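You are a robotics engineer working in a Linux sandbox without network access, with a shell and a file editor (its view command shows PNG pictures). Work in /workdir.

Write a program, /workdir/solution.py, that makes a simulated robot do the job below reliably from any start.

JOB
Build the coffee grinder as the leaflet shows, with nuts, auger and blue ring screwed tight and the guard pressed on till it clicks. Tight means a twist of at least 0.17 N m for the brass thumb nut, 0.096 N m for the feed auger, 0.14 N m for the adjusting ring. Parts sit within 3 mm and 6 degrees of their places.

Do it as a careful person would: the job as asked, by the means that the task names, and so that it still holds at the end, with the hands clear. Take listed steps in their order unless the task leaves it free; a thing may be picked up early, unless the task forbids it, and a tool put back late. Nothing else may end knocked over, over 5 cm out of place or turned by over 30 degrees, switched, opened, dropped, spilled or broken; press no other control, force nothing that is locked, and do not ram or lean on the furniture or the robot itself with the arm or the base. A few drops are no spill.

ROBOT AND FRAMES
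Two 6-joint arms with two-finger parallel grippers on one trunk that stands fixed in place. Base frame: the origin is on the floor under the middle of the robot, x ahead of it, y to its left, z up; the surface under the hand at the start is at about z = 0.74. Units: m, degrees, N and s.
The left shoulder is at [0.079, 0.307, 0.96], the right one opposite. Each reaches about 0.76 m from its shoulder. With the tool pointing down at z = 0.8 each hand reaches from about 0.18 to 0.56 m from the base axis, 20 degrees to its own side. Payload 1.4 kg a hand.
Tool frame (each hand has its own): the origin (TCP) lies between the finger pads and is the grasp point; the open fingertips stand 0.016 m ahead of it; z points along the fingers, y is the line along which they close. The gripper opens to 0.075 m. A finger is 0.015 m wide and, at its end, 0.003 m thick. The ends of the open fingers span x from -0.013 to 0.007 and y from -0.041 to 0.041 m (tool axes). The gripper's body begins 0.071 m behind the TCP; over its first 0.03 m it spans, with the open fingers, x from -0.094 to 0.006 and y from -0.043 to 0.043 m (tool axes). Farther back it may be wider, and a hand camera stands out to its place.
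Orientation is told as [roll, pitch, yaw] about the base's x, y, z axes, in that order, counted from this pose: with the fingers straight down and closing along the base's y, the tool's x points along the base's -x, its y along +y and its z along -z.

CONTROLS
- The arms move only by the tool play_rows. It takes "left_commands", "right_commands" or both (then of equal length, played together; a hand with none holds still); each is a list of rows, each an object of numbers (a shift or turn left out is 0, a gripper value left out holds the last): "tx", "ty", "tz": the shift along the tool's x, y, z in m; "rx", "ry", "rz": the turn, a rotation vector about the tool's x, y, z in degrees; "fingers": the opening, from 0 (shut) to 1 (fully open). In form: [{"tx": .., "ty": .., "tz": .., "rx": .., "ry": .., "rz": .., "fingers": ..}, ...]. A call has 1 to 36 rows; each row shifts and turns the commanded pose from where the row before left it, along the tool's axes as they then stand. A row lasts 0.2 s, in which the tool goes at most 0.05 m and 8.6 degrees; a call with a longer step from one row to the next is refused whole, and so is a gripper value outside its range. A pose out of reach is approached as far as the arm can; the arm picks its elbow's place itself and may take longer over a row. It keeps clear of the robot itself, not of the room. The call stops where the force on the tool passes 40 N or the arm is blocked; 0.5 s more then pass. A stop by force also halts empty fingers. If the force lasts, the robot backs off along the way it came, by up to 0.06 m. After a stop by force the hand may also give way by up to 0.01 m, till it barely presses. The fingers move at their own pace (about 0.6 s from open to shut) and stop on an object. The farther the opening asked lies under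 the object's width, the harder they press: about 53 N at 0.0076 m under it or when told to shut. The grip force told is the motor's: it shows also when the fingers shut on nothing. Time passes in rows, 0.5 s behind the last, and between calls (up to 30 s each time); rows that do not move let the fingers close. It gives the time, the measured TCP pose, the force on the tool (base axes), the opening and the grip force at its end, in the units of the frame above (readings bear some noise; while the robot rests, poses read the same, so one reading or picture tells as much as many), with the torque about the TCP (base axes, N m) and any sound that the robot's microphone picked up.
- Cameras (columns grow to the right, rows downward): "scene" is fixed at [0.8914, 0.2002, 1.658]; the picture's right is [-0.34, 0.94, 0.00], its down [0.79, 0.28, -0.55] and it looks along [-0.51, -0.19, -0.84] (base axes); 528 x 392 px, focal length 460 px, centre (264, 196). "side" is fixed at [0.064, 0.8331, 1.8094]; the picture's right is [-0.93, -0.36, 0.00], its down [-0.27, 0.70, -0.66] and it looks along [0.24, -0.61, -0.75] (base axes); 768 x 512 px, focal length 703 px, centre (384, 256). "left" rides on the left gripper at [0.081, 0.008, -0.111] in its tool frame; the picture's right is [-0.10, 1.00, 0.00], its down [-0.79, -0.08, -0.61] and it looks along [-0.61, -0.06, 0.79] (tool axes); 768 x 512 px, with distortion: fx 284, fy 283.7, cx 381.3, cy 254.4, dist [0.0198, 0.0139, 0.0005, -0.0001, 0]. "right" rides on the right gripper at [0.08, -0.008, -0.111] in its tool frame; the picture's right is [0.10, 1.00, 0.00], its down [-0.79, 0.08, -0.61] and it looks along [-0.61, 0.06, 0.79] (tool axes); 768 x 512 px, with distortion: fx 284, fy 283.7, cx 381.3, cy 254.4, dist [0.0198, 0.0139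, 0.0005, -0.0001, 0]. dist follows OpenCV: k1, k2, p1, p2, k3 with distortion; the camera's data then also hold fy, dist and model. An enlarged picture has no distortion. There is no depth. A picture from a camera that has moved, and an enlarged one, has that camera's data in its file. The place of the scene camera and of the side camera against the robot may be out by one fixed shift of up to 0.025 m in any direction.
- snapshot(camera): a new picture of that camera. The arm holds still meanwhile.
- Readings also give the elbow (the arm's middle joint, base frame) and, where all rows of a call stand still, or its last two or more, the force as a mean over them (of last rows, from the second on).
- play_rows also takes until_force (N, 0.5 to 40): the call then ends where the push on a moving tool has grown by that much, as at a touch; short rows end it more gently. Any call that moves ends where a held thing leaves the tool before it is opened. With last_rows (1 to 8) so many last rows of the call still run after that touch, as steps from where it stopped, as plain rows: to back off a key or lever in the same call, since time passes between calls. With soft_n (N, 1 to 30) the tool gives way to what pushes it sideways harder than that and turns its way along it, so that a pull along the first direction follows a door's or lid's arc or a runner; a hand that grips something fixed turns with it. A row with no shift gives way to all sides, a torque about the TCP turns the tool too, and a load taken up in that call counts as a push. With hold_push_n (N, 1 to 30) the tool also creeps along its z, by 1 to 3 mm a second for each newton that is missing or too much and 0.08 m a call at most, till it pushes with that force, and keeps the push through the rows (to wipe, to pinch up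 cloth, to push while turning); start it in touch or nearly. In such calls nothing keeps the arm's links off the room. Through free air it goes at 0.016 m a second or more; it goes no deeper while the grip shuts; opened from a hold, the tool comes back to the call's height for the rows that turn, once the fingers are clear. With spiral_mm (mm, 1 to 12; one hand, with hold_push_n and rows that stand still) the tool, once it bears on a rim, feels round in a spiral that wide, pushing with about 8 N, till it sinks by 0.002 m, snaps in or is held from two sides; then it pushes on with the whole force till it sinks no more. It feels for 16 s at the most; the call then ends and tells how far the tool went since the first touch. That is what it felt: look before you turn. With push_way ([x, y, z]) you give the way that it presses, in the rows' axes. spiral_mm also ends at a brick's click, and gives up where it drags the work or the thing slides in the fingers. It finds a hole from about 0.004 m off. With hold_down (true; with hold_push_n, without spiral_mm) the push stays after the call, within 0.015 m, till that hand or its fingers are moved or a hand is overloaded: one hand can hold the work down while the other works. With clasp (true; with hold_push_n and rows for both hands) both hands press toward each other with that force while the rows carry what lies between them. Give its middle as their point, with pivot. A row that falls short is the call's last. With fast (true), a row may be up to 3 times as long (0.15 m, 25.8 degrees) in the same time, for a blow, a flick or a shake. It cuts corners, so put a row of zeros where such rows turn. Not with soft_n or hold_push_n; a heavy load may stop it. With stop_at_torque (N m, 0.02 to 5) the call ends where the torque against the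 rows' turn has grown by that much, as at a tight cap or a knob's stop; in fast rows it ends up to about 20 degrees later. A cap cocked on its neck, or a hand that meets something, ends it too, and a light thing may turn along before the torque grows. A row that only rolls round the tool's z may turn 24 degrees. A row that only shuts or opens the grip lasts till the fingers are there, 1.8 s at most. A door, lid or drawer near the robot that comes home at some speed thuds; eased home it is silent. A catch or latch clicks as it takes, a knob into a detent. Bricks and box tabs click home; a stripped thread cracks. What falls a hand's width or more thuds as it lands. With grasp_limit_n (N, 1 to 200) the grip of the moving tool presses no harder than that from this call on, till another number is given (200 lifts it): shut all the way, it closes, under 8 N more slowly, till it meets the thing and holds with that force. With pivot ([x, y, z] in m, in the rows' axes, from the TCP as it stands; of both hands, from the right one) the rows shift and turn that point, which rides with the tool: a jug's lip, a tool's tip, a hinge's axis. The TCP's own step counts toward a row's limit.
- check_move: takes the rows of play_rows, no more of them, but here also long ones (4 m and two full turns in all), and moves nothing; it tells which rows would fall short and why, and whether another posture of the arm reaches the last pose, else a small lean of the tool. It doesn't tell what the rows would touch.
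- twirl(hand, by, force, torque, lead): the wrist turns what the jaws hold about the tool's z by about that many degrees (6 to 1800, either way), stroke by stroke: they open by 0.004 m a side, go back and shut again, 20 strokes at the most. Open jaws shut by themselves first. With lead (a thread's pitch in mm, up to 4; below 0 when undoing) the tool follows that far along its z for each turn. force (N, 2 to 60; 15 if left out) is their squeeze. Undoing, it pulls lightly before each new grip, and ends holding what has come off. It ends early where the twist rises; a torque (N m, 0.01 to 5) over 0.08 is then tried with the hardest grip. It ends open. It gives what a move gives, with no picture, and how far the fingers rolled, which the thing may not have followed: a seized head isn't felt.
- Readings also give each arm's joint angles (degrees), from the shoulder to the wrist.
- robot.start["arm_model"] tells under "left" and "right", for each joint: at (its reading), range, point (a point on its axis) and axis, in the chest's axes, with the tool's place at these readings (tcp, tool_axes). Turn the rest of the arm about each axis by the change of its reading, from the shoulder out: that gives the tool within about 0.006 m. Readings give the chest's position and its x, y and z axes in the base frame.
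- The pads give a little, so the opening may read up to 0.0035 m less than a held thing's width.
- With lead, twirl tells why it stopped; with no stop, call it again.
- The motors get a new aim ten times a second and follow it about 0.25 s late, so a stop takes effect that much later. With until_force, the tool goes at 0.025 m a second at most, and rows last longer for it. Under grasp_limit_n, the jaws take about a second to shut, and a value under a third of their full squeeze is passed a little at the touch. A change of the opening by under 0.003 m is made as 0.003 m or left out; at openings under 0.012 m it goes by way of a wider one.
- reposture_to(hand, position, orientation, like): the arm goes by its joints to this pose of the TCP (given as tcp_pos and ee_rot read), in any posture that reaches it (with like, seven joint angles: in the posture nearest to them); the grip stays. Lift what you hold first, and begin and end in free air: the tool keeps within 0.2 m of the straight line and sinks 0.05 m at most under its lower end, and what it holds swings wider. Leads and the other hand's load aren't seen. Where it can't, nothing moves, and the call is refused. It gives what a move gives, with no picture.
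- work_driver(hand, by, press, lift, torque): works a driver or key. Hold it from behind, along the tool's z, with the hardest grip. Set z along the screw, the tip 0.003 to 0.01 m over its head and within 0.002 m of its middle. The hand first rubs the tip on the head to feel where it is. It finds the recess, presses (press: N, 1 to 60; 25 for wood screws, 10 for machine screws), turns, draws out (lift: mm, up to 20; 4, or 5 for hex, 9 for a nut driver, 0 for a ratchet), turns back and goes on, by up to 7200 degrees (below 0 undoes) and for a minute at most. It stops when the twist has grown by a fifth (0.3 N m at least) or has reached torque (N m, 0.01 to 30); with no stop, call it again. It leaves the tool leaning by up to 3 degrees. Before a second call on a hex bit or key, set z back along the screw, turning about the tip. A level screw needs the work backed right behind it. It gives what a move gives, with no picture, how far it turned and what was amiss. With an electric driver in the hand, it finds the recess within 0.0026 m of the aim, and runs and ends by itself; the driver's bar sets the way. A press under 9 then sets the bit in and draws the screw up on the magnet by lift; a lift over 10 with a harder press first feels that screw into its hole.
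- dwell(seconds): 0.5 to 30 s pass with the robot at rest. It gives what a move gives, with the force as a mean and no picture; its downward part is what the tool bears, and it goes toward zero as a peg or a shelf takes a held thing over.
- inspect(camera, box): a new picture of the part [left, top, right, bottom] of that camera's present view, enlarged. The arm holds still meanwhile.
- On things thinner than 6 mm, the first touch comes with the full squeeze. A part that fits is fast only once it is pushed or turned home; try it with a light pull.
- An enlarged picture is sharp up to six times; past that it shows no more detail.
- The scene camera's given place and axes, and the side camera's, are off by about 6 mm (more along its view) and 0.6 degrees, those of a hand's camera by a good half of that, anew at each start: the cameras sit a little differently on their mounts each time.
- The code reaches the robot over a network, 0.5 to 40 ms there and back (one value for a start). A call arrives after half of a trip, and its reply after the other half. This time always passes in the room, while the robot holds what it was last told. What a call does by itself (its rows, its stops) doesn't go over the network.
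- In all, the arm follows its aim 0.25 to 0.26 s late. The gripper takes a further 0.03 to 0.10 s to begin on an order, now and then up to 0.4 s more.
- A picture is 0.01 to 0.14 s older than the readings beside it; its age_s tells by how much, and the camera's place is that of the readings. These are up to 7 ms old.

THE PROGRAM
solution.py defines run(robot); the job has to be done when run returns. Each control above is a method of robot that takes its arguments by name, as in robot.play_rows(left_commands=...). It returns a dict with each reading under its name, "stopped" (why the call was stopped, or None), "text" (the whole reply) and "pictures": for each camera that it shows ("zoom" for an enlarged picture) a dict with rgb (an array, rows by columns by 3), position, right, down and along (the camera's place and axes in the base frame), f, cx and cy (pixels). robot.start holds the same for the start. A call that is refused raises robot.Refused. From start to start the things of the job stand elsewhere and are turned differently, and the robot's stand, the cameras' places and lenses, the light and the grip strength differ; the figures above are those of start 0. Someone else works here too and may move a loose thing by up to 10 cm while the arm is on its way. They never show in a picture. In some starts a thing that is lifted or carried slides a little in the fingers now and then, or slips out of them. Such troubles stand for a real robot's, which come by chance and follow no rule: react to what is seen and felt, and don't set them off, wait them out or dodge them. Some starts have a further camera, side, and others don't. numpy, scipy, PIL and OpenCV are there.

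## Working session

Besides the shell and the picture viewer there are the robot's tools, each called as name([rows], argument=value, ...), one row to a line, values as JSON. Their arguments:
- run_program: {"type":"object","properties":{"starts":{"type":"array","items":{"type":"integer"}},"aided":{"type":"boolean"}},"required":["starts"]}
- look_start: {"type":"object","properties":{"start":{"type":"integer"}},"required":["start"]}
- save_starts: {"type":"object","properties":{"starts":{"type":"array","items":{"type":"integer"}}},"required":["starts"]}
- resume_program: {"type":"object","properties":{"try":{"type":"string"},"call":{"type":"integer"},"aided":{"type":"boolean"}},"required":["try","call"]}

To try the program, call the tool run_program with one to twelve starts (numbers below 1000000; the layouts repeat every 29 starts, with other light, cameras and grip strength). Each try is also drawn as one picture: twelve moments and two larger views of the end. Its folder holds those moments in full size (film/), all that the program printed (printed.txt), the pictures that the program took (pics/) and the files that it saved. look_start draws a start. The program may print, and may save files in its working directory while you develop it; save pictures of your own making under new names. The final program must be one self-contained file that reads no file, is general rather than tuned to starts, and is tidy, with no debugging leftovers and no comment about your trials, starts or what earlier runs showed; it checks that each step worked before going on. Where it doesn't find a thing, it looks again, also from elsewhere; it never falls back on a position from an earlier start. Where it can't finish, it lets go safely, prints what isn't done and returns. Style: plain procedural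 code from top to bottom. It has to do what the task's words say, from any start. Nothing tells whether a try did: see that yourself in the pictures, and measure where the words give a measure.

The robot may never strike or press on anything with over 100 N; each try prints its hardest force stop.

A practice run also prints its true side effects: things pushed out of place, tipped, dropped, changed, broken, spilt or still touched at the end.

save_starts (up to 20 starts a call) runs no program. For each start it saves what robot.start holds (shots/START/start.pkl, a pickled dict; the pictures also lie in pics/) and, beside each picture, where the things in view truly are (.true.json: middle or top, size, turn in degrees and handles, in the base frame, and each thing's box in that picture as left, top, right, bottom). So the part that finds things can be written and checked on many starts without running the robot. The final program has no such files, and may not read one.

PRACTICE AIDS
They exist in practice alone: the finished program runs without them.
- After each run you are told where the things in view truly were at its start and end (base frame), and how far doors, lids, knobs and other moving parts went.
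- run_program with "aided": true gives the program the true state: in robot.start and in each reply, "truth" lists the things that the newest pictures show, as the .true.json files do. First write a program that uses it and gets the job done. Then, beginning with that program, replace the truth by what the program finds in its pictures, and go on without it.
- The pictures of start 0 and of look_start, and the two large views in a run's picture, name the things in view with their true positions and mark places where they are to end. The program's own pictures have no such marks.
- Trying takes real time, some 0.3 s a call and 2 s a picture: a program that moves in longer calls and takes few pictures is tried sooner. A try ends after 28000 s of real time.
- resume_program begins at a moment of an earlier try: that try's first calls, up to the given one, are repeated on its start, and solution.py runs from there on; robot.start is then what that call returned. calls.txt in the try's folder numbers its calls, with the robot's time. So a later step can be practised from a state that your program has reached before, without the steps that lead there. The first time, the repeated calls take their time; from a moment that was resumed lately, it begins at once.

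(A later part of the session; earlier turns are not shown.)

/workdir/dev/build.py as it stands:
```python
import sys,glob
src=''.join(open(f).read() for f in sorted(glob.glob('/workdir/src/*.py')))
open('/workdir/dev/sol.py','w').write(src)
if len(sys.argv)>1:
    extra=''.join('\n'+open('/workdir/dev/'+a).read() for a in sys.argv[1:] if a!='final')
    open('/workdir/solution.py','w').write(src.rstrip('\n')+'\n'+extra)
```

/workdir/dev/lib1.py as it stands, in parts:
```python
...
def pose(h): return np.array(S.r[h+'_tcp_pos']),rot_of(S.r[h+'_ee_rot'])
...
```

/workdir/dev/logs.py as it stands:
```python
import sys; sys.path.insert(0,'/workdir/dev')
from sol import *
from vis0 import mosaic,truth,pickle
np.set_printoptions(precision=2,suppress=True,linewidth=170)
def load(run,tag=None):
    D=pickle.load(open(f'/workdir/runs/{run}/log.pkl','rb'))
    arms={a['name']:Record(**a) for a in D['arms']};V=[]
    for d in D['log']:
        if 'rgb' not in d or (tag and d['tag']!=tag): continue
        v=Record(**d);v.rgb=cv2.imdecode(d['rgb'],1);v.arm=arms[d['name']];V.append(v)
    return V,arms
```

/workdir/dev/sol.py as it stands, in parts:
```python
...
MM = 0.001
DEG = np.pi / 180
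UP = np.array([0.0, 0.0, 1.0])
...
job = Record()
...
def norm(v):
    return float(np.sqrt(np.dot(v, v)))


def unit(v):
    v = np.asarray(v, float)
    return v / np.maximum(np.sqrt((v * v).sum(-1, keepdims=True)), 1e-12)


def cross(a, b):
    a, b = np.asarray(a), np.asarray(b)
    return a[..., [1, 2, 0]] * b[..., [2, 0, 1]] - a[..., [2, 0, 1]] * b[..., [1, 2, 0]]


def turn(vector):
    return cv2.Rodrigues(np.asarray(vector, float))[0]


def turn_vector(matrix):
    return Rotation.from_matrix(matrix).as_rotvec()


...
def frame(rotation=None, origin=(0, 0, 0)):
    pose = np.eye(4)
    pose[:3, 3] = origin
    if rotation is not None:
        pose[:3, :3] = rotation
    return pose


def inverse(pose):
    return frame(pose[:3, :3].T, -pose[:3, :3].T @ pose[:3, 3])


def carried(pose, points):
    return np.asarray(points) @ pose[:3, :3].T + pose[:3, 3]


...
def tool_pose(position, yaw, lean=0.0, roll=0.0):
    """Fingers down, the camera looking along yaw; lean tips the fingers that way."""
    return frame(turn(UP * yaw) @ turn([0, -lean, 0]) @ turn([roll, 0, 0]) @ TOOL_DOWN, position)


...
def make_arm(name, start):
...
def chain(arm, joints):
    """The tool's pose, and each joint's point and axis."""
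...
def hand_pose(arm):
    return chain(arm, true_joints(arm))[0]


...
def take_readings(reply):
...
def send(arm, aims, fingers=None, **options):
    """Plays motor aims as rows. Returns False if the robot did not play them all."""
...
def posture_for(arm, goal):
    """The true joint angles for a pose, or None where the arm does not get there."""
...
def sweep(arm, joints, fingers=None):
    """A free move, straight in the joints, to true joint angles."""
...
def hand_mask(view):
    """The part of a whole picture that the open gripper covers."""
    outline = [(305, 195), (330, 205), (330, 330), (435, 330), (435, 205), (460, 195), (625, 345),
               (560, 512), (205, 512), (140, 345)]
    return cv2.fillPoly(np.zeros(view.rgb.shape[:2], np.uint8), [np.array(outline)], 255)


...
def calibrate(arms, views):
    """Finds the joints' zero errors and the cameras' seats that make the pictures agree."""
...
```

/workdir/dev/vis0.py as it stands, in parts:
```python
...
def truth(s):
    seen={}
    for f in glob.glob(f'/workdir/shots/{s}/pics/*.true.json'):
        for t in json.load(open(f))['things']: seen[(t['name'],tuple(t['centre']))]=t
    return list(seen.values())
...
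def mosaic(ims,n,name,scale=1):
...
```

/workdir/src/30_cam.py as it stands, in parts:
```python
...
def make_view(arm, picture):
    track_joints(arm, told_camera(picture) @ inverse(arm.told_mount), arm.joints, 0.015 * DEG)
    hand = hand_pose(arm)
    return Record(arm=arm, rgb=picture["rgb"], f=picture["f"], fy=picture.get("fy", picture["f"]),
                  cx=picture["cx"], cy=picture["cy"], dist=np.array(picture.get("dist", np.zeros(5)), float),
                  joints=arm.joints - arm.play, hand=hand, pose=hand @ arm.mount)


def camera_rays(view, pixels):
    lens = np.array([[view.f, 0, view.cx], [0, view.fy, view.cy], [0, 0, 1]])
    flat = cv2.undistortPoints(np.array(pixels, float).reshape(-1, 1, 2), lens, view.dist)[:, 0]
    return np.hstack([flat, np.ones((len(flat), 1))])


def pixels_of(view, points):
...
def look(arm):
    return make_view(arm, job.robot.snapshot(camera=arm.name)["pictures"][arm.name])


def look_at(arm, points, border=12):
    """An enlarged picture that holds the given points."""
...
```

```bash
cd /workdir
df -h /workdir | tail -1; du -sh runs; cat > dev/t_lay.py <<'E'
import sys; sys.path.insert(0,'/workdir/dev')
from vis0 import *
S={'L':np.array([.06,.3]),'R':np.array([.06,-.3])}
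for s in range(29):
    T=truth(s);b=[t for t in T if t['name']=='grinder base'][0];c=np.array(b['centre'][:2])
    d=lambda p:{k:np.linalg.norm(np.array(p[:2])-v) for k,v in S.items()}
    far=max(T,key=lambda t:min(d(t['centre']).values()) if t is not b else 0)
    odd=[f"{t['name'].split()[-1]}{t['tilt']}@{min(d(t['centre']).values()):.2f}" for t in T if t['tilt']>3]
    P=np.array([t['centre'] for t in T])
    print(s,c,int(b['yaw']),'L%.2f R%.2f'%tuple(d(c).values()),'far',far['name'].split()[-1],'%.2f'%min(d(far['centre']).values()),'x%.2f y%.2f..%.2f'%(P[:,0].min(),P[:,1].min(),P[:,1].max()),len(T),' '.join(odd))
E
python3 dev/t_lay.py
```

```text
/dev/vda        252G  2.2G   80G   3% /
591M	runs
0 [0.524 0.005] -103 L0.55 R0.56 far spring 0.52 x0.28 y-0.42..0.43 16 gear12@0.32 auger90@0.45
1 [0.568 0.041] 82 L0.57 R0.61 far spring 0.62 x0.41 y-0.33..0.47 16 burr18@0.55 nut7@0.39 auger90@0.38
2 [ 0.605 -0.014] 15 L0.63 R0.62 far spring 0.62 x0.38 y-0.41..0.38 16 gear12@0.42 burr19@0.57 nut46@0.46
3 [ 0.51  -0.004] -134 L0.54 R0.54 far nut 0.57 x0.34 y-0.41..0.40 16 spring90@0.30 spring90@0.31
4 [0.5   0.062] -5 L0.50 R0.57 far carrier 0.55 x0.33 y-0.35..0.44 16 spring90@0.27
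5 [0.483 0.006] -101 L0.52 R0.52 far spring 0.56 x0.35 y-0.40..0.41 16 
6 [0.637 0.057] -175 L0.63 R0.68 far carrier 0.60 x0.39 y-0.37..0.47 16 burr18@0.38 nut16@0.33 auger90@0.38
7 [0.51  0.004] -91 L0.54 R0.54 far carrier 0.54 x0.34 y-0.39..0.42 16 nut52@0.28
8 [0.452 0.056] -1 L0.46 R0.53 far carrier 0.50 x0.29 y-0.34..0.45 16 gear14@0.33 auger90@0.24
9 [0.511 0.036] -9 L0.52 R0.56 far spring 0.61 x0.33 y-0.33..0.42 16 burr19@0.46 nut51@0.32
10 [ 0.619 -0.02 ] 173 L0.64 R0.63 far spring 0.62 x0.39 y-0.38..0.32 16 nut48@0.35
11 [0.565 0.043] 24 L0.57 R0.61 far spring 0.57 x0.37 y-0.33..0.47 16 burr20@0.35
12 [ 0.612 -0.039] -16 L0.65 R0.61 far chamber 0.62 x0.43 y-0.44..0.33 16 gear15@0.42 nut41@0.39
13 [0.464 0.116] 178 L0.44 R0.58 far carrier 0.54 x0.28 y-0.22..0.52 16 gear15@0.29 spring90@0.40 nut90@0.29 nut43@0.37
14 [0.52  0.092] 173 L0.50 R0.60 far spring 0.60 x0.34 y-0.28..0.53 16 burr18@0.29 auger90@0.53
15 [0.556 0.096] -96 L0.54 R0.63 far carrier 0.60 x0.38 y-0.23..0.51 16 burr17@0.38 nut4@0.36
16 [0.528 0.102] -80 L0.51 R0.62 far burr 0.57 x0.33 y-0.30..0.51 16 burr27@0.57 nut17@0.38 nut90@0.34
17 [ 0.545 -0.048] -91 L0.60 R0.55 far spring 0.65 x0.39 y-0.44..0.30 16 nut16@0.33
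18 [ 0.603 -0.03 ] -170 L0.64 R0.61 far carrier 0.59 x0.39 y-0.43..0.34 16 nut58@0.35
19 [0.499 0.118] -13 L0.48 R0.61 far carrier 0.56 x0.34 y-0.30..0.52 16 spring90@0.45
20 [0.515 0.063] -18 L0.51 R0.58 far spring 0.52 x0.28 y-0.35..0.46 16 burr18@0.24 nut16@0.51
21 [0.546 0.041] 2 L0.55 R0.59 far carrier 0.60 x0.38 y-0.37..0.43 16 burr20@0.45 nut51@0.33 nut90@0.47 auger90@0.35
22 [0.578 0.044] -6 L0.58 R0.62 far nut 0.67 x0.43 y-0.35..0.47 16 gear15@0.41 burr18@0.38 spring90@0.41
23 [0.434 0.003] -9 L0.48 R0.48 far chamber 0.49 x0.28 y-0.42..0.39 16 
24 [0.519 0.005] 65 L0.55 R0.55 far auger 0.51 x0.28 y-0.37..0.35 16 burr17@0.23
25 [0.491 0.156] -81 L0.45 R0.63 far spring 0.54 x0.29 y-0.27..0.50 16 
26 [ 0.443 -0.005] -165 L0.49 R0.48 far carrier 0.49 x0.29 y-0.39..0.41 16 burr24@0.26
27 [0.516 0.045] -51 L0.52 R0.57 far nut 0.57 x0.35 y-0.33..0.47 16 gear14@0.30
28 [0.494 0.11 ] -99 L0.47 R0.60 far carrier 0.52 x0.30 y-0.32..0.53 16 nut51@0.36 auger90@0.34
```

```bash
cd /workdir && cat > dev/t_v.py <<'E'
import sys; sys.path.insert(0,'/workdir/dev')
from logs import *
V,arms=load(sys.argv[1],sys.argv[2])
idx=eval(sys.argv[3]) if len(sys.argv)>3 else range(len(V))
print(len(V))
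mosaic([V[i].rgb for i in idx],int(sys.argv[4]) if len(sys.argv)>4 else 3,'v',float(sys.argv[5]) if len(sys.argv)>5 else 0.66)
E
python3 dev/t_v.py 008_start23 "grinder base" "range(12)" 3 0.7
```

```text
12
```

View /workdir/pics/v.png

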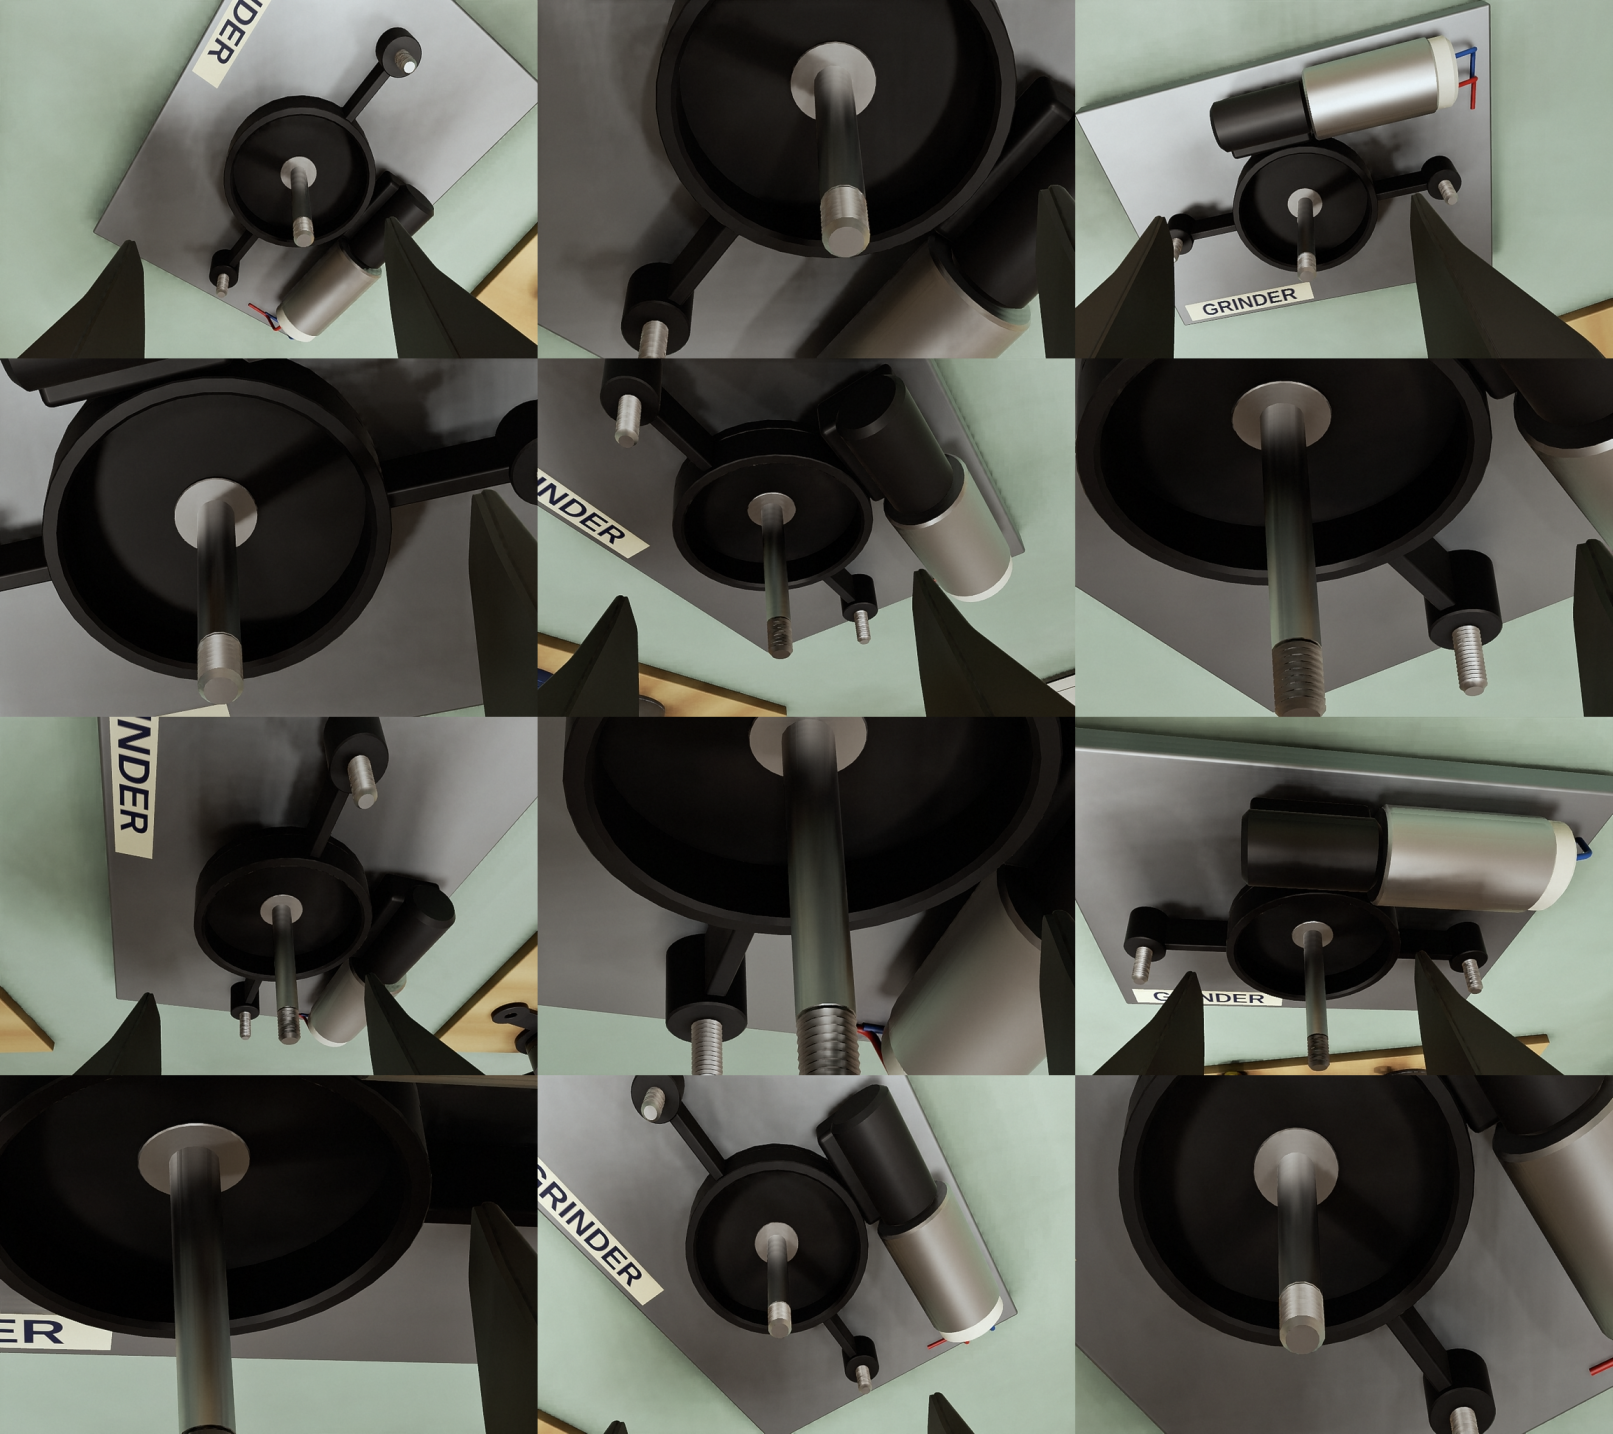

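```bash
cd /workdir && cat > dev/t_sv.py <<'E'
import sys; sys.path.insert(0,'/workdir/dev')
from logs import *
start=pickle.load(open('/workdir/shots/0/start.pkl','rb'))
arms=[make_arm(h,start) for h in ('right','left')]
for a in arms: print(a.range/DEG, a.axes[0],a.axes[5], a.points[0])
SURVEY=[(0.32,0.44,0.93,10,-5,0),(0.45,0.48,0.92,75,10,0),(0.47,0.42,0.93,-20,15,14),(0.47,0.32,0.93,85,0,-10),(0.56,0.30,0.92,5,28,-10),(0.45,0.20,0.93,-90,0,0),(0.29,0.18,0.91,15,-18,-10),(0.52,0.13,0.92,25,25,5),(0.42,0.04,0.92,-45,10,15),(0.38,0.08,0.93,50,0,0)]
X,Y=np.meshgrid(np.arange(0.25,0.76,0.03),np.arange(0.6,-0.5,-0.04));P=np.dstack([X,Y,X*0+0.755]);n=np.zeros(X.shape,int)
for a in arms:
    lens=make_view(a,start['pictures'][a.name]);m=hand_mask(lens)
    for x,y,z,yaw,lean,roll in SURVEY:
        T=tool_pose([x,a.side*y,z],a.side*yaw*DEG,lean*DEG,a.side*roll*DEG);q=posture_for(a,T)
        if a.side==1 or q is None: print(None if q is None else q/DEG)
        lens.pose=T@a.mount;p=np.int32(pixels_of(lens,P));ok=(p[...,0]>5)&(p[...,0]<763)&(p[...,1]>5)&(p[...,1]<507)
        d=P-lens.pose[:3,3]
        n+=ok&(m[p[...,1].clip(0,511),p[...,0].clip(0,767)]==0)&(np.linalg.norm(d,axis=2)<0.42)
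print(X[0]);
for y,r in zip(Y[:,0],n): print('%5.2f'%y,r)
E
python3 dev/t_sv.py
```

```text
[[-148.  173.]
 [ -88.  118.]
 [   2.  175.]
 [ -88.   88.]
 [   2.  178.]
 [-118.  118.]] [0. 0. 1.] [-0.01  0.01 -1.  ] [ 0.06 -0.3   0.92]
[[-148.  173.]
 [ -88.  118.]
 [   2.  175.]
 [ -88.   88.]
 [   2.  178.]
 [-118.  118.]] [ 0.  0. -1.] [ 0.01 -0.01  1.  ] [0.06 0.3  0.92]
[-25.31  19.66  93.94  71.23  91.32 -15.25]
[-26.22  36.81  68.43  68.14  97.5   48.34]
[-11.66  24.62  86.72  48.68  94.24 -30.56]
[-9.77 24.23 87.3  58.8  87.46 75.44]
[-3.17 35.72 73.5  42.52 80.86  1.64]
[ 20.27  32.98  73.32  73.7   90.   -69.73]
[ 12.34  17.05 107.07  67.39  72.9   27.19]
[ 24.06  46.74  52.51  67.66 112.03  47.6 ]
[ 41.51  39.65  65.2   64.25 104.36  -3.55]
[28.15 27.95 81.04 71.02 89.99 78.15]
[0.25 0.28 0.31 0.34 0.37 0.4  0.43 0.46 0.49 0.52 0.55 0.58 0.61 0.64 0.67 0.7  0.73]
 0.60 [2 2 2 2 2 1 1 1 1 2 2 1 1 1 0 0 0]
 0.56 [2 2 2 2 2 1 1 1 2 2 1 1 1 3 3 0 0]
 0.52 [2 2 3 2 1 1 1 2 4 4 3 3 3 3 3 2 0]
 0.48 [2 3 4 4 2 2 2 3 4 4 3 4 3 3 2 2 2]
 0.44 [3 3 3 3 4 3 4 4 4 4 4 4 3 3 3 2 2]
 0.40 [3 3 3 3 2 2 3 4 5 5 5 3 3 3 4 3 2]
 0.36 [3 3 3 3 1 2 3 3 3 3 4 4 5 4 4 2 1]
 0.32 [4 4 4 3 3 3 3 3 3 3 4 3 3 3 3 2 2]
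 0.28 [4 5 4 4 4 4 4 4 5 4 5 4 4 3 3 2 2]
 0.24 [4 4 3 3 2 3 5 6 5 5 5 5 5 4 4 4 3]
 0.20 [4 5 5 5 4 5 5 3 4 5 6 5 4 5 4 4 4]
 0.16 [4 5 5 5 5 4 4 5 5 6 6 4 4 4 3 3 2]
 0.12 [3 4 4 3 3 4 4 4 4 3 6 6 4 4 3 3 1]
 0.08 [4 4 4 3 4 4 5 4 3 4 5 5 7 5 4 3 1]
 0.04 [2 3 4 5 6 6 6 4 5 4 6 7 6 4 2 2 2]
-0.00 [2 4 4 6 8 8 6 6 6 4 6 8 6 2 2 2 2]
-0.04 [2 3 4 5 6 6 6 4 5 4 6 7 6 4 2 2 2]
-0.08 [4 4 4 3 4 4 5 4 3 4 5 5 7 5 4 3 1]
-0.12 [3 4 4 3 3 4 4 5 4 3 6 6 4 4 3 3 1]
-0.16 [4 5 5 5 4 4 4 5 5 6 6 4 4 4 3 3 3]
-0.20 [4 5 5 5 4 5 5 3 4 5 6 5 5 5 4 4 4]
-0.24 [4 4 3 3 2 4 5 6 5 5 5 5 5 4 4 4 3]
-0.28 [4 5 4 4 4 4 4 4 4 4 5 4 3 3 3 2 2]
-0.32 [4 4 4 3 3 3 3 3 3 3 4 3 3 3 3 2 2]
-0.36 [3 3 3 3 1 2 3 3 3 3 4 4 5 4 4 3 1]
-0.40 [3 3 3 3 2 2 3 4 5 5 4 4 3 3 4 3 2]
-0.44 [3 3 3 3 4 3 4 3 4 4 3 4 3 3 3 2 2]
-0.48 [2 3 4 4 2 2 2 3 4 4 3 4 3 3 2 2 2]
```

```bash
cd /workdir && cat > dev/tri.py <<'E'
import sys; sys.path.insert(0,'/workdir/dev')
from logs import *
def recal(V):
    for v in V: v.hand=chain(v.arm,v.joints+v.arm.offset)[0]; v.pose=v.hand@v.arm.mount
    return V
def tri(obs):
    d=np.array([unit(v.pose[:3,:3]@camera_rays(v,q)[0]) for v,q in obs]);C=np.array([v.pose[:3,3] for v,q in obs])
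    M=np.eye(3)-d[:,:,None]*d[:,None,:];P=np.linalg.solve(M.sum(0),np.einsum('nij,nj->i',M,C))
    return P,np.linalg.norm(cross(P-C,d),axis=1)/MM
def mtri(V,pts,n=3,sc=0.7):
    w,h=768*sc,512*sc
    return tri([(V[int(y//h)*n+int(x//w)],np.array([x%w,y%h])/sc) for x,y in pts])
if __name__=='__main__':
    np.set_printoptions(precision=4)
    V,arms=load('008_start23','grinder base');recal(V)
    print([v.name for v in V])
    print('collar',mtri(V,[(299,173),(1304,202),(771,507),(281,910),(1311,934),(776,1243)]))
    print('tip',mtri(V,[(303,240),(846,240),(1306,273),(219,692),(780,655),(289,1040),(779,1331),(1302,1339)]))
    print('studA',mtri(V,[(408,66),(627,441),(364,801),(1141,977),(651,1110)]))
    print('studB',mtri(V,[(222,291),(1450,201),(864,640),(1474,690),(245,1036),(1476,990),(865,1386)]))
    print('corner1',mtri(V,[(94,232),(1492,271),(763,648),(117,998),(790,1432)]))
E
python3 dev/tri.py
cat > dev/devkit.py <<'E'

import pickle, time, sys, os, glob, json
np.set_printoptions(precision=2,suppress=True,linewidth=170)
def start_number(robot=None):
    return int(os.getcwd().split('start')[-1].split('_')[0])
def truth_of(s):
    seen={}
    for f in glob.glob(f'/workdir/shots/{s%29}/pics/*.true.json'):
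        for t in json.load(open(f))['things']: seen[(t['name'],tuple(t['centre']))]=t
    return list(seen.values())
LOG=[]
def keep(view,tag,**kw):
    d={k:v for k,v in vars(view).items() if k not in('arm','slopes','lab')}
    d['rgb']=cv2.imencode('.png',view.rgb)[1]; d.update(tag=tag,name=view.arm.name,opening=view.arm.opening,**kw)
    LOG.append(d); return view
def dump():
    pickle.dump(dict(log=LOG,arms=[{k:v for k,v in vars(a).items() if k!='lens'} for a in job.arms]),open('log.pkl','wb'))
def begin(robot):
    job.robot=robot; job.arms=[make_arm(h,robot.start) for h in ('right','left')]
    take_readings(robot.start)
    for a in job.arms:
        a.lens=make_view(a,robot.start['pictures'][a.name])
def old_cal(run):
    for d in pickle.load(open(f'/workdir/runs/{run}/log.pkl','rb'))['arms']:
        a=job.arms[d['name']=='left'];a.offset=d['offset'];a.mount=d['mount']
def go(arm,pose,fingers=None):
    q=posture_for(arm,pose)
    if q is None: print('unreachable',pose[:3,3]); return False
    if not sweep(arm,q,fingers): print('!!',job.reply['stopped'],[l for l in job.reply['text'].split('\n') if 'reach' in l])
    return True
SURVEY=[(0.32,0.44,0.93,10,-5,0),(0.45,0.48,0.92,75,10,0),(0.47,0.42,0.93,-20,15,14),(0.47,0.32,0.93,85,0,-10),(0.56,0.30,0.92,5,28,-10),(0.52,0.13,0.92,25,25,5),(0.45,0.20,0.93,-90,0,0),(0.42,0.04,0.92,-45,10,15),(0.38,0.08,0.93,50,0,0),(0.29,0.18,0.91,15,-18,-10)]
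def survey(cal=True):
    views=[keep(a.lens,'cal') for a in job.arms]
    for a in job.arms:
        go(a,tool_pose([0.25,a.side*0.42,0.95],0))
    for a in job.arms:
        for x,y,z,yaw,lean,roll in SURVEY:
            if go(a,tool_pose([x,a.side*y,z],a.side*yaw*DEG,lean*DEG,a.side*roll*DEG)): views.append(keep(look(a),'cal'))
        go(a,tool_pose([0.25,a.side*0.42,0.95],0))
    if cal:
        ag,d=calibrate(job.arms,views)
        for a in job.arms: print('cal',ag,a.offset/DEG,(a.mount-a.told_mount)[:3,3]/MM,turn_vector(a.mount[:3,:3]@a.told_mount[:3,:3].T)/DEG)
    return views
E
```

```text
['left', 'left', 'left', 'left', 'left', 'left', 'left', 'left', 'left', 'left', 'left', 'left']
collar (array([0.4223, 0.002 , 0.7542]), array([1.358 , 0.7229, 0.0228, 0.6801, 0.7717, 0.5407]))
tip (array([0.423 , 0.0019, 0.8163]), array([0.6705, 0.9894, 0.9872, 1.1638, 0.8441, 0.7388, 0.4626, 0.1393]))
studA (array([0.3554, 0.0127, 0.7805]), array([1.1761, 1.0607, 0.594 , 1.1348, 0.1488]))
studB (array([ 0.4897, -0.0087,  0.7801]), array([2.1835, 1.3085, 0.6314, 1.203 , 1.0753, 2.0089, 1.0514]))
corner1 (array([ 0.5051, -0.0805,  0.748 ]), array([1.083 , 4.8197, 3.3569, 1.4219, 9.025 ]))
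```

```bash
cd /workdir && cat > dev/x2.py <<'E'
def show(arm,tag):
    print(tag,'pos',hand_pose(arm)[:3,3]/MM,'cmd-read',(arm.command-arm.told)[:3,3]/MM,'F',arm.force,'open',arm.opening,'grip',arm.grip,job.reply['stopped'])
def aim_camera(arm,point,eye):
    z=unit(point-eye);x=unit(cross(z,-UP));y=cross(z,x)
    C=frame(np.stack([x,y,z],1),eye)
    C=C@frame(turn([-22*DEG,0,0]))
    return C@inverse(arm.mount)
def run(robot):
    s=start_number(robot);begin(robot);print('start',s)
    R,L=job.arms
    if s==23:
        old_cal('008_start23');go(R,tool_pose([0.25,-0.42,0.95],0))
        p=np.array([0.4227,0.002,0.80]);yaw=-20*DEG
        go(L,tool_pose(p+UP*0.07,yaw));go(L,tool_pose(p,yaw));show(L,'at')
        send(L,[L.aim]*5,fingers=0);show(L,'shut');keep(look(L),'drag')
        for dz in (0.01,0.02,0.04,0.06):
            go(L,tool_pose(p+UP*dz,yaw));show(L,'lift%.2f'%dz)
        keep(look(L),'drag')
        go(L,tool_pose(p+[-0.07,0,0.06],yaw));show(L,'moved');keep(look(L),'drag')
        go(L,tool_pose(p+[-0.07,0,0.0],yaw));show(L,'down')
        send(L,[L.aim]*5,fingers=1);go(L,tool_pose(p+[-0.07,0,0.1],yaw));keep(look(L),'drag')
    elif s==8:
        old_cal('008_start8')
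        p=np.array([0.36,-0.05,0.9])
        for yaw,f in ((0,0.6),(50,0.6),(90,0.6),(90,0.0),(135,0.6),(-20,0)):
            go(R,tool_pose(p,yaw*DEG),fingers=f);send(R,[R.aim]*4)
            for eye in ([0.36,0.19,1.0],):
                T=tool_pose([0.36,0.16,0.9],-90*DEG,50*DEG)
                if yaw==0: go(L,tool_pose([0.33,0.25,0.95],-60*DEG,30*DEG));go(L,T)
                h=hand_pose(R)
                keep(look_at(L,carried(h,[[0.02,0.05,0.02],[-0.03,-0.05,0.02],[0.02,-0.05,-0.07],[-0.05,0.05,-0.07]])),'hand',other=h,other_open=R.opening)
                if f: keep(look(L),'handwide',other=h,other_open=R.opening)
            keep(look_at(R,carried(h,[[0.0,0.042,0.02],[0,-0.042,0.02],[0,0,-0.02]])),'own',other=h,other_open=R.opening)
    else:
        survey(False)
    dump()
E
python3 dev/build.py devkit.py x2.py
```

```text
(no output)
```

run_program(starts=[23,8,31,35,42,45,50,51])

```text
start 23: the program ran to its end; ended at 20 s after 15 calls; force stops 0; side effects: none; picture: runs/009_start23/film.png
truly, at the start (base frame, m): grinder base middle [0.434, 0.003, 0.779], turned -9.0 degrees; drive gear middle [0.346, 0.166, 0.757], turned 112.0 degrees; grinding chamber middle [0.542, 0.232, 0.772], turned -111.0 degrees; felt washer middle [0.431, 0.18, 0.757], turned -90.0 degrees; paddle wheel middle [0.421, 0.26, 0.759], turned -90.0 degrees; cone burr middle [0.424, 0.391, 0.757], turned -175.0 degrees; short spring middle [0.285, -0.308, 0.747], turned 57.0 degrees; short spring middle [0.383, -0.205, 0.755], turned 48.0 degrees; short spring middle [0.426, -0.42, 0.755], turned 61.0 degrees; burr carrier middle [0.512, -0.202, 0.759], turned -83.0 degrees; ring burr middle [0.487, 0.364, 0.76], turned 98.0 degrees;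 hopper gasket middle [0.443, -0.284, 0.753], turned -175.0 degrees; brass thumb nut middle [0.362, -0.17, 0.755], turned -119.0 degrees; brass thumb nut middle [0.337, -0.271, 0.755], turned -123.0 degrees; feed auger middle [0.286, 0.24, 0.751], turned 163.0 degrees; adjusting ring middle [0.434, -0.213, 0.756], turned -85.0 degrees
truly, at the end (base frame, m): grinder base middle [0.396, 0.003, 0.779], turned 1.0 degrees; drive gear middle [0.346, 0.166, 0.757], turned 112.0 degrees; grinding chamber middle [0.542, 0.232, 0.772], turned -111.0 degrees; felt washer middle [0.431, 0.18, 0.757], turned -90.0 degrees; paddle wheel middle [0.421, 0.26, 0.759], turned -90.0 degrees; cone burr middle [0.424, 0.391, 0.757], turned -175.0 degrees; short spring middle [0.285, -0.308, 0.747], turned 57.0 degrees; short spring middle [0.383, -0.205, 0.755], turned 48.0 degrees; short spring middle [0.426, -0.42, 0.755], turned 61.0 degrees; burr carrier middle [0.512, -0.202, 0.759], turned -83.0 degrees; ring burr middle [0.487, 0.364, 0.76], turned 98.0 degrees; hopper gasket middle [0.443, -0.284, 0.753], turned -175.0 degrees; brass thumb nut middle [0.362, -0.17, 0.755], turned -119.0 degrees; brass thumb nut middle [0.337, -0.271, 0.755], turned -123.0 degrees; feed auger middle [0.286, 0.24, 0.751], turned 163.0 degrees; adjusting ring middle [0.434, -0.213, 0.756], turned -85.0 degrees
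start 23
unreachable [0.42 0.   0.87]
at pos [420.9   -1.22 806.52] cmd-read [ 0.96  2.16 -6.37] F [-3.1  2.6  0.2] open 0.0751 grip 0.1 None
shut pos [421.83   0.73 806.36] cmd-read [ 0.36  0.06 -6.07] F [-2.   2.3  0.2] open 0.0076 grip 59.0 None
lift0.01 pos [421.47   1.45 806.84] cmd-read [ 0.63 -0.25  3.43] F [-2.4  2.6 -3.2] open 0.0076 grip 58.3 None
lift0.02 pos [421.25   1.45 807.51] cmd-read [ 1.11  0.25 12.82] F [-2.4  2.1 -5.4] open 0.0076 grip 58.5 None
lift0.04 pos [421.5    1.44 808.86] cmd-read [ 0.26  0.04 31.62] F [ -3.2   2.2 -13. ] open 0.0076 grip 58.9 None
lift0.06 pos [421.84   1.33 810.38] cmd-read [-0.27  0.22 50.22] F [ -4.1   3.7 -19.5] open 0.0076 grip 58.8 None
moved pos [381.45   0.84 810.9 ] cmd-read [-29.09   2.26  48.07] F [ 10.6  -2.6 -12.9] open 0.0078 grip 59.2 None
down pos [380.75   0.7  806.76] cmd-read [-27.61   1.81  -8.2 ] F [7.1 1.  5.5] open 0.0076 grip 59.3 None

start 8: the program ran to its end; ended at 35 s after 30 calls; force stops 0; side effects: none; picture: runs/009_start8/film.png
truly, at the start (base frame, m): grinder base middle [0.452, 0.056, 0.779], turned -1.0 degrees; drive gear middle [0.364, 0.177, 0.756], turned -175.0 degrees; grinding chamber middle [0.532, 0.285, 0.772], turned -89.0 degrees; felt washer middle [0.442, 0.224, 0.757], turned -89.0 degrees; paddle wheel middle [0.431, 0.304, 0.759], turned -89.0 degrees; cone burr middle [0.36, 0.449, 0.757], turned 177.0 degrees; short spring middle [0.5, -0.336, 0.755], turned 178.0 degrees; short spring middle [0.343, -0.272, 0.755], turned 88.0 degrees; short spring middle [0.291, -0.235, 0.755], turned -77.0 degrees; burr carrier middle [0.541, -0.158, 0.759], turned -101.0 degrees; ring burr middle [0.404, 0.368, 0.76], turned 5.0 degrees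; hopper gasket middle [0.406, -0.223, 0.753], turned -101.0 degrees; brass thumb nut middle [0.398, -0.341, 0.755], turned -140.0 degrees; brass thumb nut middle [0.287, -0.096, 0.747], turned -31.0 degrees; feed auger middle [0.291, 0.24, 0.749], turned -100.0 degrees; adjusting ring middle [0.439, -0.124, 0.756], turned -23.0 degrees
truly, at the end (base frame, m): grinder base middle [0.452, 0.056, 0.779], turned -1.0 degrees; drive gear middle [0.364, 0.177, 0.756], turned -175.0 degrees; grinding chamber middle [0.532, 0.285, 0.772], turned -89.0 degrees; felt washer middle [0.442, 0.224, 0.757], turned -89.0 degrees; paddle wheel middle [0.431, 0.304, 0.759], turned -89.0 degrees; cone burr middle [0.36, 0.449, 0.757], turned 177.0 degrees; short spring middle [0.5, -0.336, 0.755], turned 178.0 degrees; short spring middle [0.343, -0.272, 0.755], turned 88.0 degrees; short spring middle [0.291, -0.235, 0.755], turned -77.0 degrees; burr carrier middle [0.541, -0.158, 0.759], turned -101.0 degrees; ring burr middle [0.404, 0.368, 0.76], turned 5.0 degrees; hopper gasket middle [0.406, -0.223, 0.753], turned -101.0 degrees; brass thumb nut middle [0.398, -0.341, 0.755], turned -140.0 degrees; brass thumb nut middle [0.287, -0.096, 0.747], turned -31.0 degrees; feed auger middle [0.291, 0.24, 0.749], turned -100.0 degrees; adjusting ring middle [0.439, -0.124, 0.756], turned -23.0 degrees
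start 8

start 31: the program ran to its end; ended at 85 s after 44 calls; force stops 0; side effects: none; picture: runs/009_start31/film.png
truly, at the start (base frame, m): grinder base middle [0.605, -0.014, 0.779], turned 15.0 degrees; drive gear middle [0.449, 0.129, 0.755], turned 16.0 degrees; grinding chamber middle [0.645, 0.256, 0.772], turned 87.0 degrees; felt washer middle [0.531, 0.18, 0.757], turned -90.0 degrees; paddle wheel middle [0.521, 0.26, 0.759], turned -90.0 degrees; cone burr middle [0.6, 0.129, 0.754], turned -61.0 degrees; short spring middle [0.393, -0.182, 0.755], turned -140.0 degrees; short spring middle [0.675, -0.264, 0.755], turned 67.0 degrees; short spring middle [0.424, -0.401, 0.755], turned -128.0 degrees; burr carrier middle [0.589, -0.183, 0.759], turned 85.0 degrees; ring burr middle [0.54, 0.377, 0.76], turned 35.0 degrees; hopper gasket middle [0.512, -0.29, 0.753], turned -84.0 degrees; brass thumb nut middle [0.485, -0.134, 0.751], turned 6.0 degrees; brass thumb nut middle [0.514, -0.408, 0.755], turned 49.0 degrees; feed auger middle [0.384, 0.317, 0.751], turned -179.0 degrees; adjusting ring middle [0.503, -0.195, 0.756], turned -84.0 degrees
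truly, at the end (base frame, m): grinder base middle [0.605, -0.014, 0.779], turned 15.0 degrees; drive gear middle [0.449, 0.129, 0.755], turned 16.0 degrees; grinding chamber middle [0.645, 0.256, 0.772], turned 87.0 degrees; felt washer middle [0.531, 0.18, 0.757], turned -90.0 degrees; paddle wheel middle [0.521, 0.26, 0.759], turned -90.0 degrees; cone burr middle [0.6, 0.129, 0.754], turned -61.0 degrees; short spring middle [0.393, -0.182, 0.755], turned -140.0 degrees; short spring middle [0.675, -0.264, 0.755], turned 67.0 degrees; short spring middle [0.424, -0.401, 0.755], turned -128.0 degrees; burr carrier middle [0.589, -0.183, 0.759], turned 85.0 degrees; ring burr middle [0.54, 0.377, 0.76], turned 35.0 degrees; hopper gasket middle [0.512, -0.29, 0.753], turned -84.0 degrees; brass thumb nut middle [0.485, -0.134, 0.751], turned 6.0 degrees; brass thumb nut middle [0.514, -0.408, 0.755], turned 49.0 degrees; feed auger middle [0.384, 0.317, 0.751], turned -179.0 degrees; adjusting ring middle [0.503, -0.195, 0.756], turned -84.0 degrees
start 31

start 35: the program ran to its end; ended at 84 s after 44 calls; force stops 0; side effects: none; picture: runs/009_start35/film.png
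truly, at the start (base frame, m): grinder base middle [0.637, 0.057, 0.779], turned -175.0 degrees; drive gear middle [0.397, 0.264, 0.757], turned 83.0 degrees; grinding chamber middle [0.621, 0.29, 0.772], turned -90.0 degrees; felt washer middle [0.531, 0.23, 0.757], turned -90.0 degrees; paddle wheel middle [0.521, 0.31, 0.759], turned -90.0 degrees; cone burr middle [0.401, 0.472, 0.753], turned 81.0 degrees; short spring middle [0.389, -0.336, 0.747], turned -64.0 degrees; short spring middle [0.431, -0.231, 0.755], turned 111.0 degrees; short spring middle [0.385, -0.369, 0.747], turned 70.0 degrees; burr carrier middle [0.636, -0.15, 0.759], turned -90.0 degrees; ring burr middle [0.525, 0.389, 0.76], turned 167.0 degrees; hopper gasket middle [0.612, -0.243, 0.753], turned 135.0 degrees; brass thumb nut middle [0.471, -0.169, 0.755], turned -172.0 degrees; brass thumb nut middle [0.387, -0.239, 0.749], turned 132.0 degrees; feed auger middle [0.417, 0.162, 0.749], turned -162.0 degrees; adjusting ring middle [0.535, -0.128, 0.756], turned 103.0 degrees
truly, at the end (base frame, m): grinder base middle [0.637, 0.057, 0.779], turned -175.0 degrees; drive gear middle [0.397, 0.264, 0.757], turned 83.0 degrees; grinding chamber middle [0.621, 0.29, 0.772], turned -90.0 degrees; felt washer middle [0.531, 0.23, 0.757], turned -90.0 degrees; paddle wheel middle [0.521, 0.31, 0.759], turned -90.0 degrees; cone burr middle [0.401, 0.472, 0.753], turned 81.0 degrees; short spring middle [0.389, -0.336, 0.747], turned -64.0 degrees; short spring middle [0.431, -0.231, 0.755], turned 111.0 degrees; short spring middle [0.385, -0.369, 0.747], turned 70.0 degrees; burr carrier middle [0.636, -0.15, 0.759], turned -90.0 degrees; ring burr middle [0.525, 0.389, 0.76],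 turned 167.0 degrees; hopper gasket middle [0.612, -0.243, 0.753], turned 135.0 degrees; brass thumb nut middle [0.471, -0.169, 0.755], turned -172.0 degrees; brass thumb nut middle [0.387, -0.239, 0.749], turned 132.0 degrees; feed auger middle [0.417, 0.162, 0.749], turned -162.0 degrees; adjusting ring middle [0.535, -0.128, 0.756], turned 103.0 degrees
start 35

start 42: the program ran to its end; ended at 88 s after 44 calls; force stops 0; side effects: none; picture: runs/009_start42/film.png
truly, at the start (base frame, m): grinder base middle [0.464, 0.116, 0.779], turned 178.0 degrees; drive gear middle [0.351, 0.294, 0.757], turned 159.0 degrees; grinding chamber middle [0.545, 0.432, 0.772], turned -173.0 degrees; felt washer middle [0.432, 0.34, 0.757], turned -89.0 degrees; paddle wheel middle [0.42, 0.419, 0.759], turned -89.0 degrees; cone burr middle [0.299, 0.471, 0.757], turned 168.0 degrees; short spring middle [0.353, -0.218, 0.755], turned 166.0 degrees; short spring middle [0.347, 0.024, 0.745], turned 179.0 degrees; short spring middle [0.366, -0.184, 0.755], turned 149.0 degrees; burr carrier middle [0.536, -0.05, 0.759], turned -90.0 degrees; ring burr middle [0.422, 0.514, 0.76], turned -89.0 degrees; hopper gasket middle [0.416, -0.14, 0.753], turned -90.0 degrees; brass thumb nut middle [0.285, -0.116, 0.752], turned 63.0 degrees; brass thumb nut middle [0.306, 0.019, 0.75], turned 163.0 degrees; feed auger middle [0.547, 0.521, 0.759], turned 175.0 degrees; adjusting ring middle [0.424, -0.023, 0.756], turned 75.0 degrees
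truly, at the end (base frame, m): grinder base middle [0.464, 0.116, 0.779], turned 178.0 degrees; drive gear middle [0.351, 0.294, 0.757], turned 159.0 degrees; grinding chamber middle [0.545, 0.432, 0.772], turned -173.0 degrees; felt washer middle [0.432, 0.34, 0.757], turned -89.0 degrees; paddle wheel middle [0.42, 0.419, 0.759], turned -89.0 degrees; cone burr middle [0.299, 0.471, 0.757], turned 168.0 degrees; short spring middle [0.353, -0.218, 0.755], turned 166.0 degrees; short spring middle [0.347, 0.024, 0.745], turned 179.0 degrees; short spring middle [0.366, -0.184, 0.755], turned 149.0 degrees; burr carrier middle [0.536, -0.05, 0.759], turned -90.0 degrees; ring burr middle [0.422, 0.514, 0.76], turned -89.0 degrees; hopper gasket middle [0.416, -0.14, 0.753], turned -90.0 degrees; brass thumb nut middle [0.285, -0.116, 0.752], turned 63.0 degrees; brass thumb nut middle [0.306, 0.019, 0.75], turned 163.0 degrees; feed auger middle [0.547, 0.521, 0.759], turned 175.0 degrees; adjusting ring middle [0.424, -0.023, 0.756], turned 75.0 degrees
start 42

start 45: the program ran to its end; ended at 86 s after 44 calls; force stops 0; side effects: none; picture: runs/009_start45/film.png
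truly, at the start (base frame, m): grinder base middle [0.528, 0.102, 0.779], turned -80.0 degrees; drive gear middle [0.373, 0.32, 0.757], turned 170.0 degrees; grinding chamber middle [0.585, 0.333, 0.772], turned -95.0 degrees; felt washer middle [0.489, 0.281, 0.757], turned -95.0 degrees; paddle wheel middle [0.486, 0.362, 0.759], turned -95.0 degrees; cone burr middle [0.591, 0.508, 0.755], turned 33.0 degrees; short spring middle [0.427, -0.24, 0.755], turned -120.0 degrees; short spring middle [0.408, -0.173, 0.755], turned 55.0 degrees; short spring middle [0.422, -0.298, 0.755], turned -34.0 degrees; burr carrier middle [0.585, -0.084, 0.759], turned -88.0 degrees; ring burr middle [0.499, 0.456, 0.76], turned -95.0 degrees; hopper gasket middle [0.467, -0.163, 0.753], turned -107.0 degrees; brass thumb nut middle [0.335, -0.043, 0.749], turned -78.0 degrees; brass thumb nut middle [0.332, -0.095, 0.752], turned -78.0 degrees; feed auger middle [0.336, 0.472, 0.751], turned 158.0 degrees; adjusting ring middle [0.45, -0.066, 0.756], turned 149.0 degrees
truly, at the end (base frame, m): grinder base middle [0.528, 0.102, 0.779], turned -80.0 degrees; drive gear middle [0.373, 0.32, 0.757], turned 170.0 degrees; grinding chamber middle [0.585, 0.333, 0.772], turned -95.0 degrees; felt washer middle [0.489, 0.281, 0.757], turned -95.0 degrees; paddle wheel middle [0.486, 0.362, 0.759], turned -95.0 degrees; cone burr middle [0.591, 0.508, 0.755], turned 33.0 degrees; short spring middle [0.427, -0.24, 0.755], turned -120.0 degrees; short spring middle [0.408, -0.173, 0.755], turned 55.0 degrees; short spring middle [0.422, -0.298, 0.755], turned -34.0 degrees; burr carrier middle [0.585, -0.084, 0.759], turned -88.0 degrees; ring burr middle [0.499, 0.456, 0.76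], turned -95.0 degrees; hopper gasket middle [0.467, -0.163, 0.753], turned -107.0 degrees; brass thumb nut middle [0.335, -0.043, 0.749], turned -78.0 degrees; brass thumb nut middle [0.332, -0.095, 0.752], turned -78.0 degrees; feed auger middle [0.336, 0.472, 0.751], turned 158.0 degrees; adjusting ring middle [0.45, -0.066, 0.756], turned 149.0 degrees
start 45

start 50: the program ran to its end; ended at 84 s after 44 calls; force stops 0; side effects: none; picture: runs/009_start50/film.png
truly, at the start (base frame, m): grinder base middle [0.546, 0.041, 0.779], turned 2.0 degrees; drive gear middle [0.397, 0.231, 0.757], turned -133.0 degrees; grinding chamber middle [0.645, 0.266, 0.772], turned -61.0 degrees; felt washer middle [0.531, 0.23, 0.757], turned -90.0 degrees; paddle wheel middle [0.521, 0.31, 0.759], turned -90.0 degrees; cone burr middle [0.494, 0.181, 0.754], turned 95.0 degrees; short spring middle [0.416, -0.339, 0.755], turned -180.0 degrees; short spring middle [0.456, -0.137, 0.755], turned -80.0 degrees; short spring middle [0.417, -0.096, 0.755], turned -129.0 degrees; burr carrier middle [0.636, -0.15, 0.759], turned -90.0 degrees; ring burr middle [0.6, 0.426, 0.76], turned 95.0 degrees; hopper gasket middle [0.516, -0.24, 0.753], turned -90.0 degrees; brass thumb nut middle [0.388, -0.249, 0.751], turned -28.0 degrees; brass thumb nut middle [0.524, -0.373, 0.752], turned 7.0 degrees; feed auger middle [0.382, 0.433, 0.749], turned -87.0 degrees; adjusting ring middle [0.512, -0.164, 0.756], turned -1.0 degrees
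truly, at the end (base frame, m): grinder base middle [0.546, 0.041, 0.779], turned 2.0 degrees; drive gear middle [0.397, 0.231, 0.757], turned -133.0 degrees; grinding chamber middle [0.645, 0.266, 0.772], turned -61.0 degrees; felt washer middle [0.531, 0.23, 0.757], turned -90.0 degrees; paddle wheel middle [0.521, 0.31, 0.759], turned -90.0 degrees; cone burr middle [0.494, 0.181, 0.754], turned 95.0 degrees; short spring middle [0.416, -0.339, 0.755], turned -180.0 degrees; short spring middle [0.456, -0.137, 0.755], turned -80.0 degrees; short spring middle [0.417, -0.096, 0.755], turned -129.0 degrees; burr carrier middle [0.636, -0.15, 0.759], turned -90.0 degrees; ring burr middle [0.6, 0.426, 0.76], turned 95.0 degrees; hopper gasket middle [0.516, -0.24, 0.753], turned -90.0 degrees; brass thumb nut middle [0.388, -0.249, 0.751], turned -28.0 degrees; brass thumb nut middle [0.524, -0.373, 0.752], turned 7.0 degrees; feed auger middle [0.382, 0.433, 0.749], turned -87.0 degrees; adjusting ring middle [0.512, -0.164, 0.756], turned -1.0 degrees
start 50

start 51: the program ran to its end; ended at 86 s after 44 calls; force stops 0; side effects: none; picture: runs/009_start51/film.png
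truly, at the start (base frame, m): grinder base middle [0.578, 0.044, 0.779], turned -6.0 degrees; drive gear middle [0.455, 0.203, 0.757], turned -29.0 degrees; grinding chamber middle [0.666, 0.287, 0.772], turned -95.0 degrees; felt washer middle [0.57, 0.235, 0.757], turned -95.0 degrees; paddle wheel middle [0.568, 0.316, 0.759], turned -95.0 degrees; cone burr middle [0.434, 0.351, 0.754], turned -116.0 degrees; short spring middle [0.438, -0.149, 0.745], turned -90.0 degrees; short spring middle [0.518, -0.347, 0.755], turned 48.0 degrees; short spring middle [0.501, -0.255, 0.755], turned 161.0 degrees; burr carrier middle [0.688, -0.107, 0.759], turned -72.0 degrees; ring burr middle [0.499, 0.307, 0.76], turned -48.0 degrees; hopper gasket middle [0.638, -0.24, 0.753], turned 100.0 degrees; brass thumb nut middle [0.475, -0.309, 0.755], turned -117.0 degrees; brass thumb nut middle [0.721, -0.204, 0.755], turned 38.0 degrees; feed auger middle [0.486, 0.472, 0.759], turned 71.0 degrees; adjusting ring middle [0.558, -0.183, 0.756], turned -114.0 degrees
truly, at the end (base frame, m): grinder base middle [0.578, 0.044, 0.779], turned -6.0 degrees; drive gear middle [0.455, 0.203, 0.757], turned -29.0 degrees; grinding chamber middle [0.666, 0.287, 0.772], turned -95.0 degrees; felt washer middle [0.57, 0.235, 0.757], turned -95.0 degrees; paddle wheel middle [0.568, 0.316, 0.759], turned -95.0 degrees; cone burr middle [0.434, 0.351, 0.754], turned -116.0 degrees; short spring middle [0.438, -0.149, 0.745], turned -90.0 degrees; short spring middle [0.518, -0.347, 0.755], turned 48.0 degrees; short spring middle [0.501, -0.255, 0.755], turned 161.0 degrees; burr carrier middle [0.688, -0.107, 0.759], turned -72.0 degrees; ring burr middle [0.499, 0.307, 0.76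], turned -48.0 degrees; hopper gasket middle [0.638, -0.24, 0.753], turned 100.0 degrees; brass thumb nut middle [0.475, -0.309, 0.755], turned -117.0 degrees; brass thumb nut middle [0.721, -0.204, 0.755], turned 38.0 degrees; feed auger middle [0.486, 0.472, 0.759], turned 71.0 degrees; adjusting ring middle [0.558, -0.183, 0.756], turned -114.0 degrees
start 51
```

```bash
cd /workdir
python3 dev/t_v.py 009_start8 hand "range(6)" 3 0.7; cp pics/v.png pics/v1.png; python3 dev/t_v.py 009_start8 own "range(6)" 3 0.5
```

```text
6
6
```

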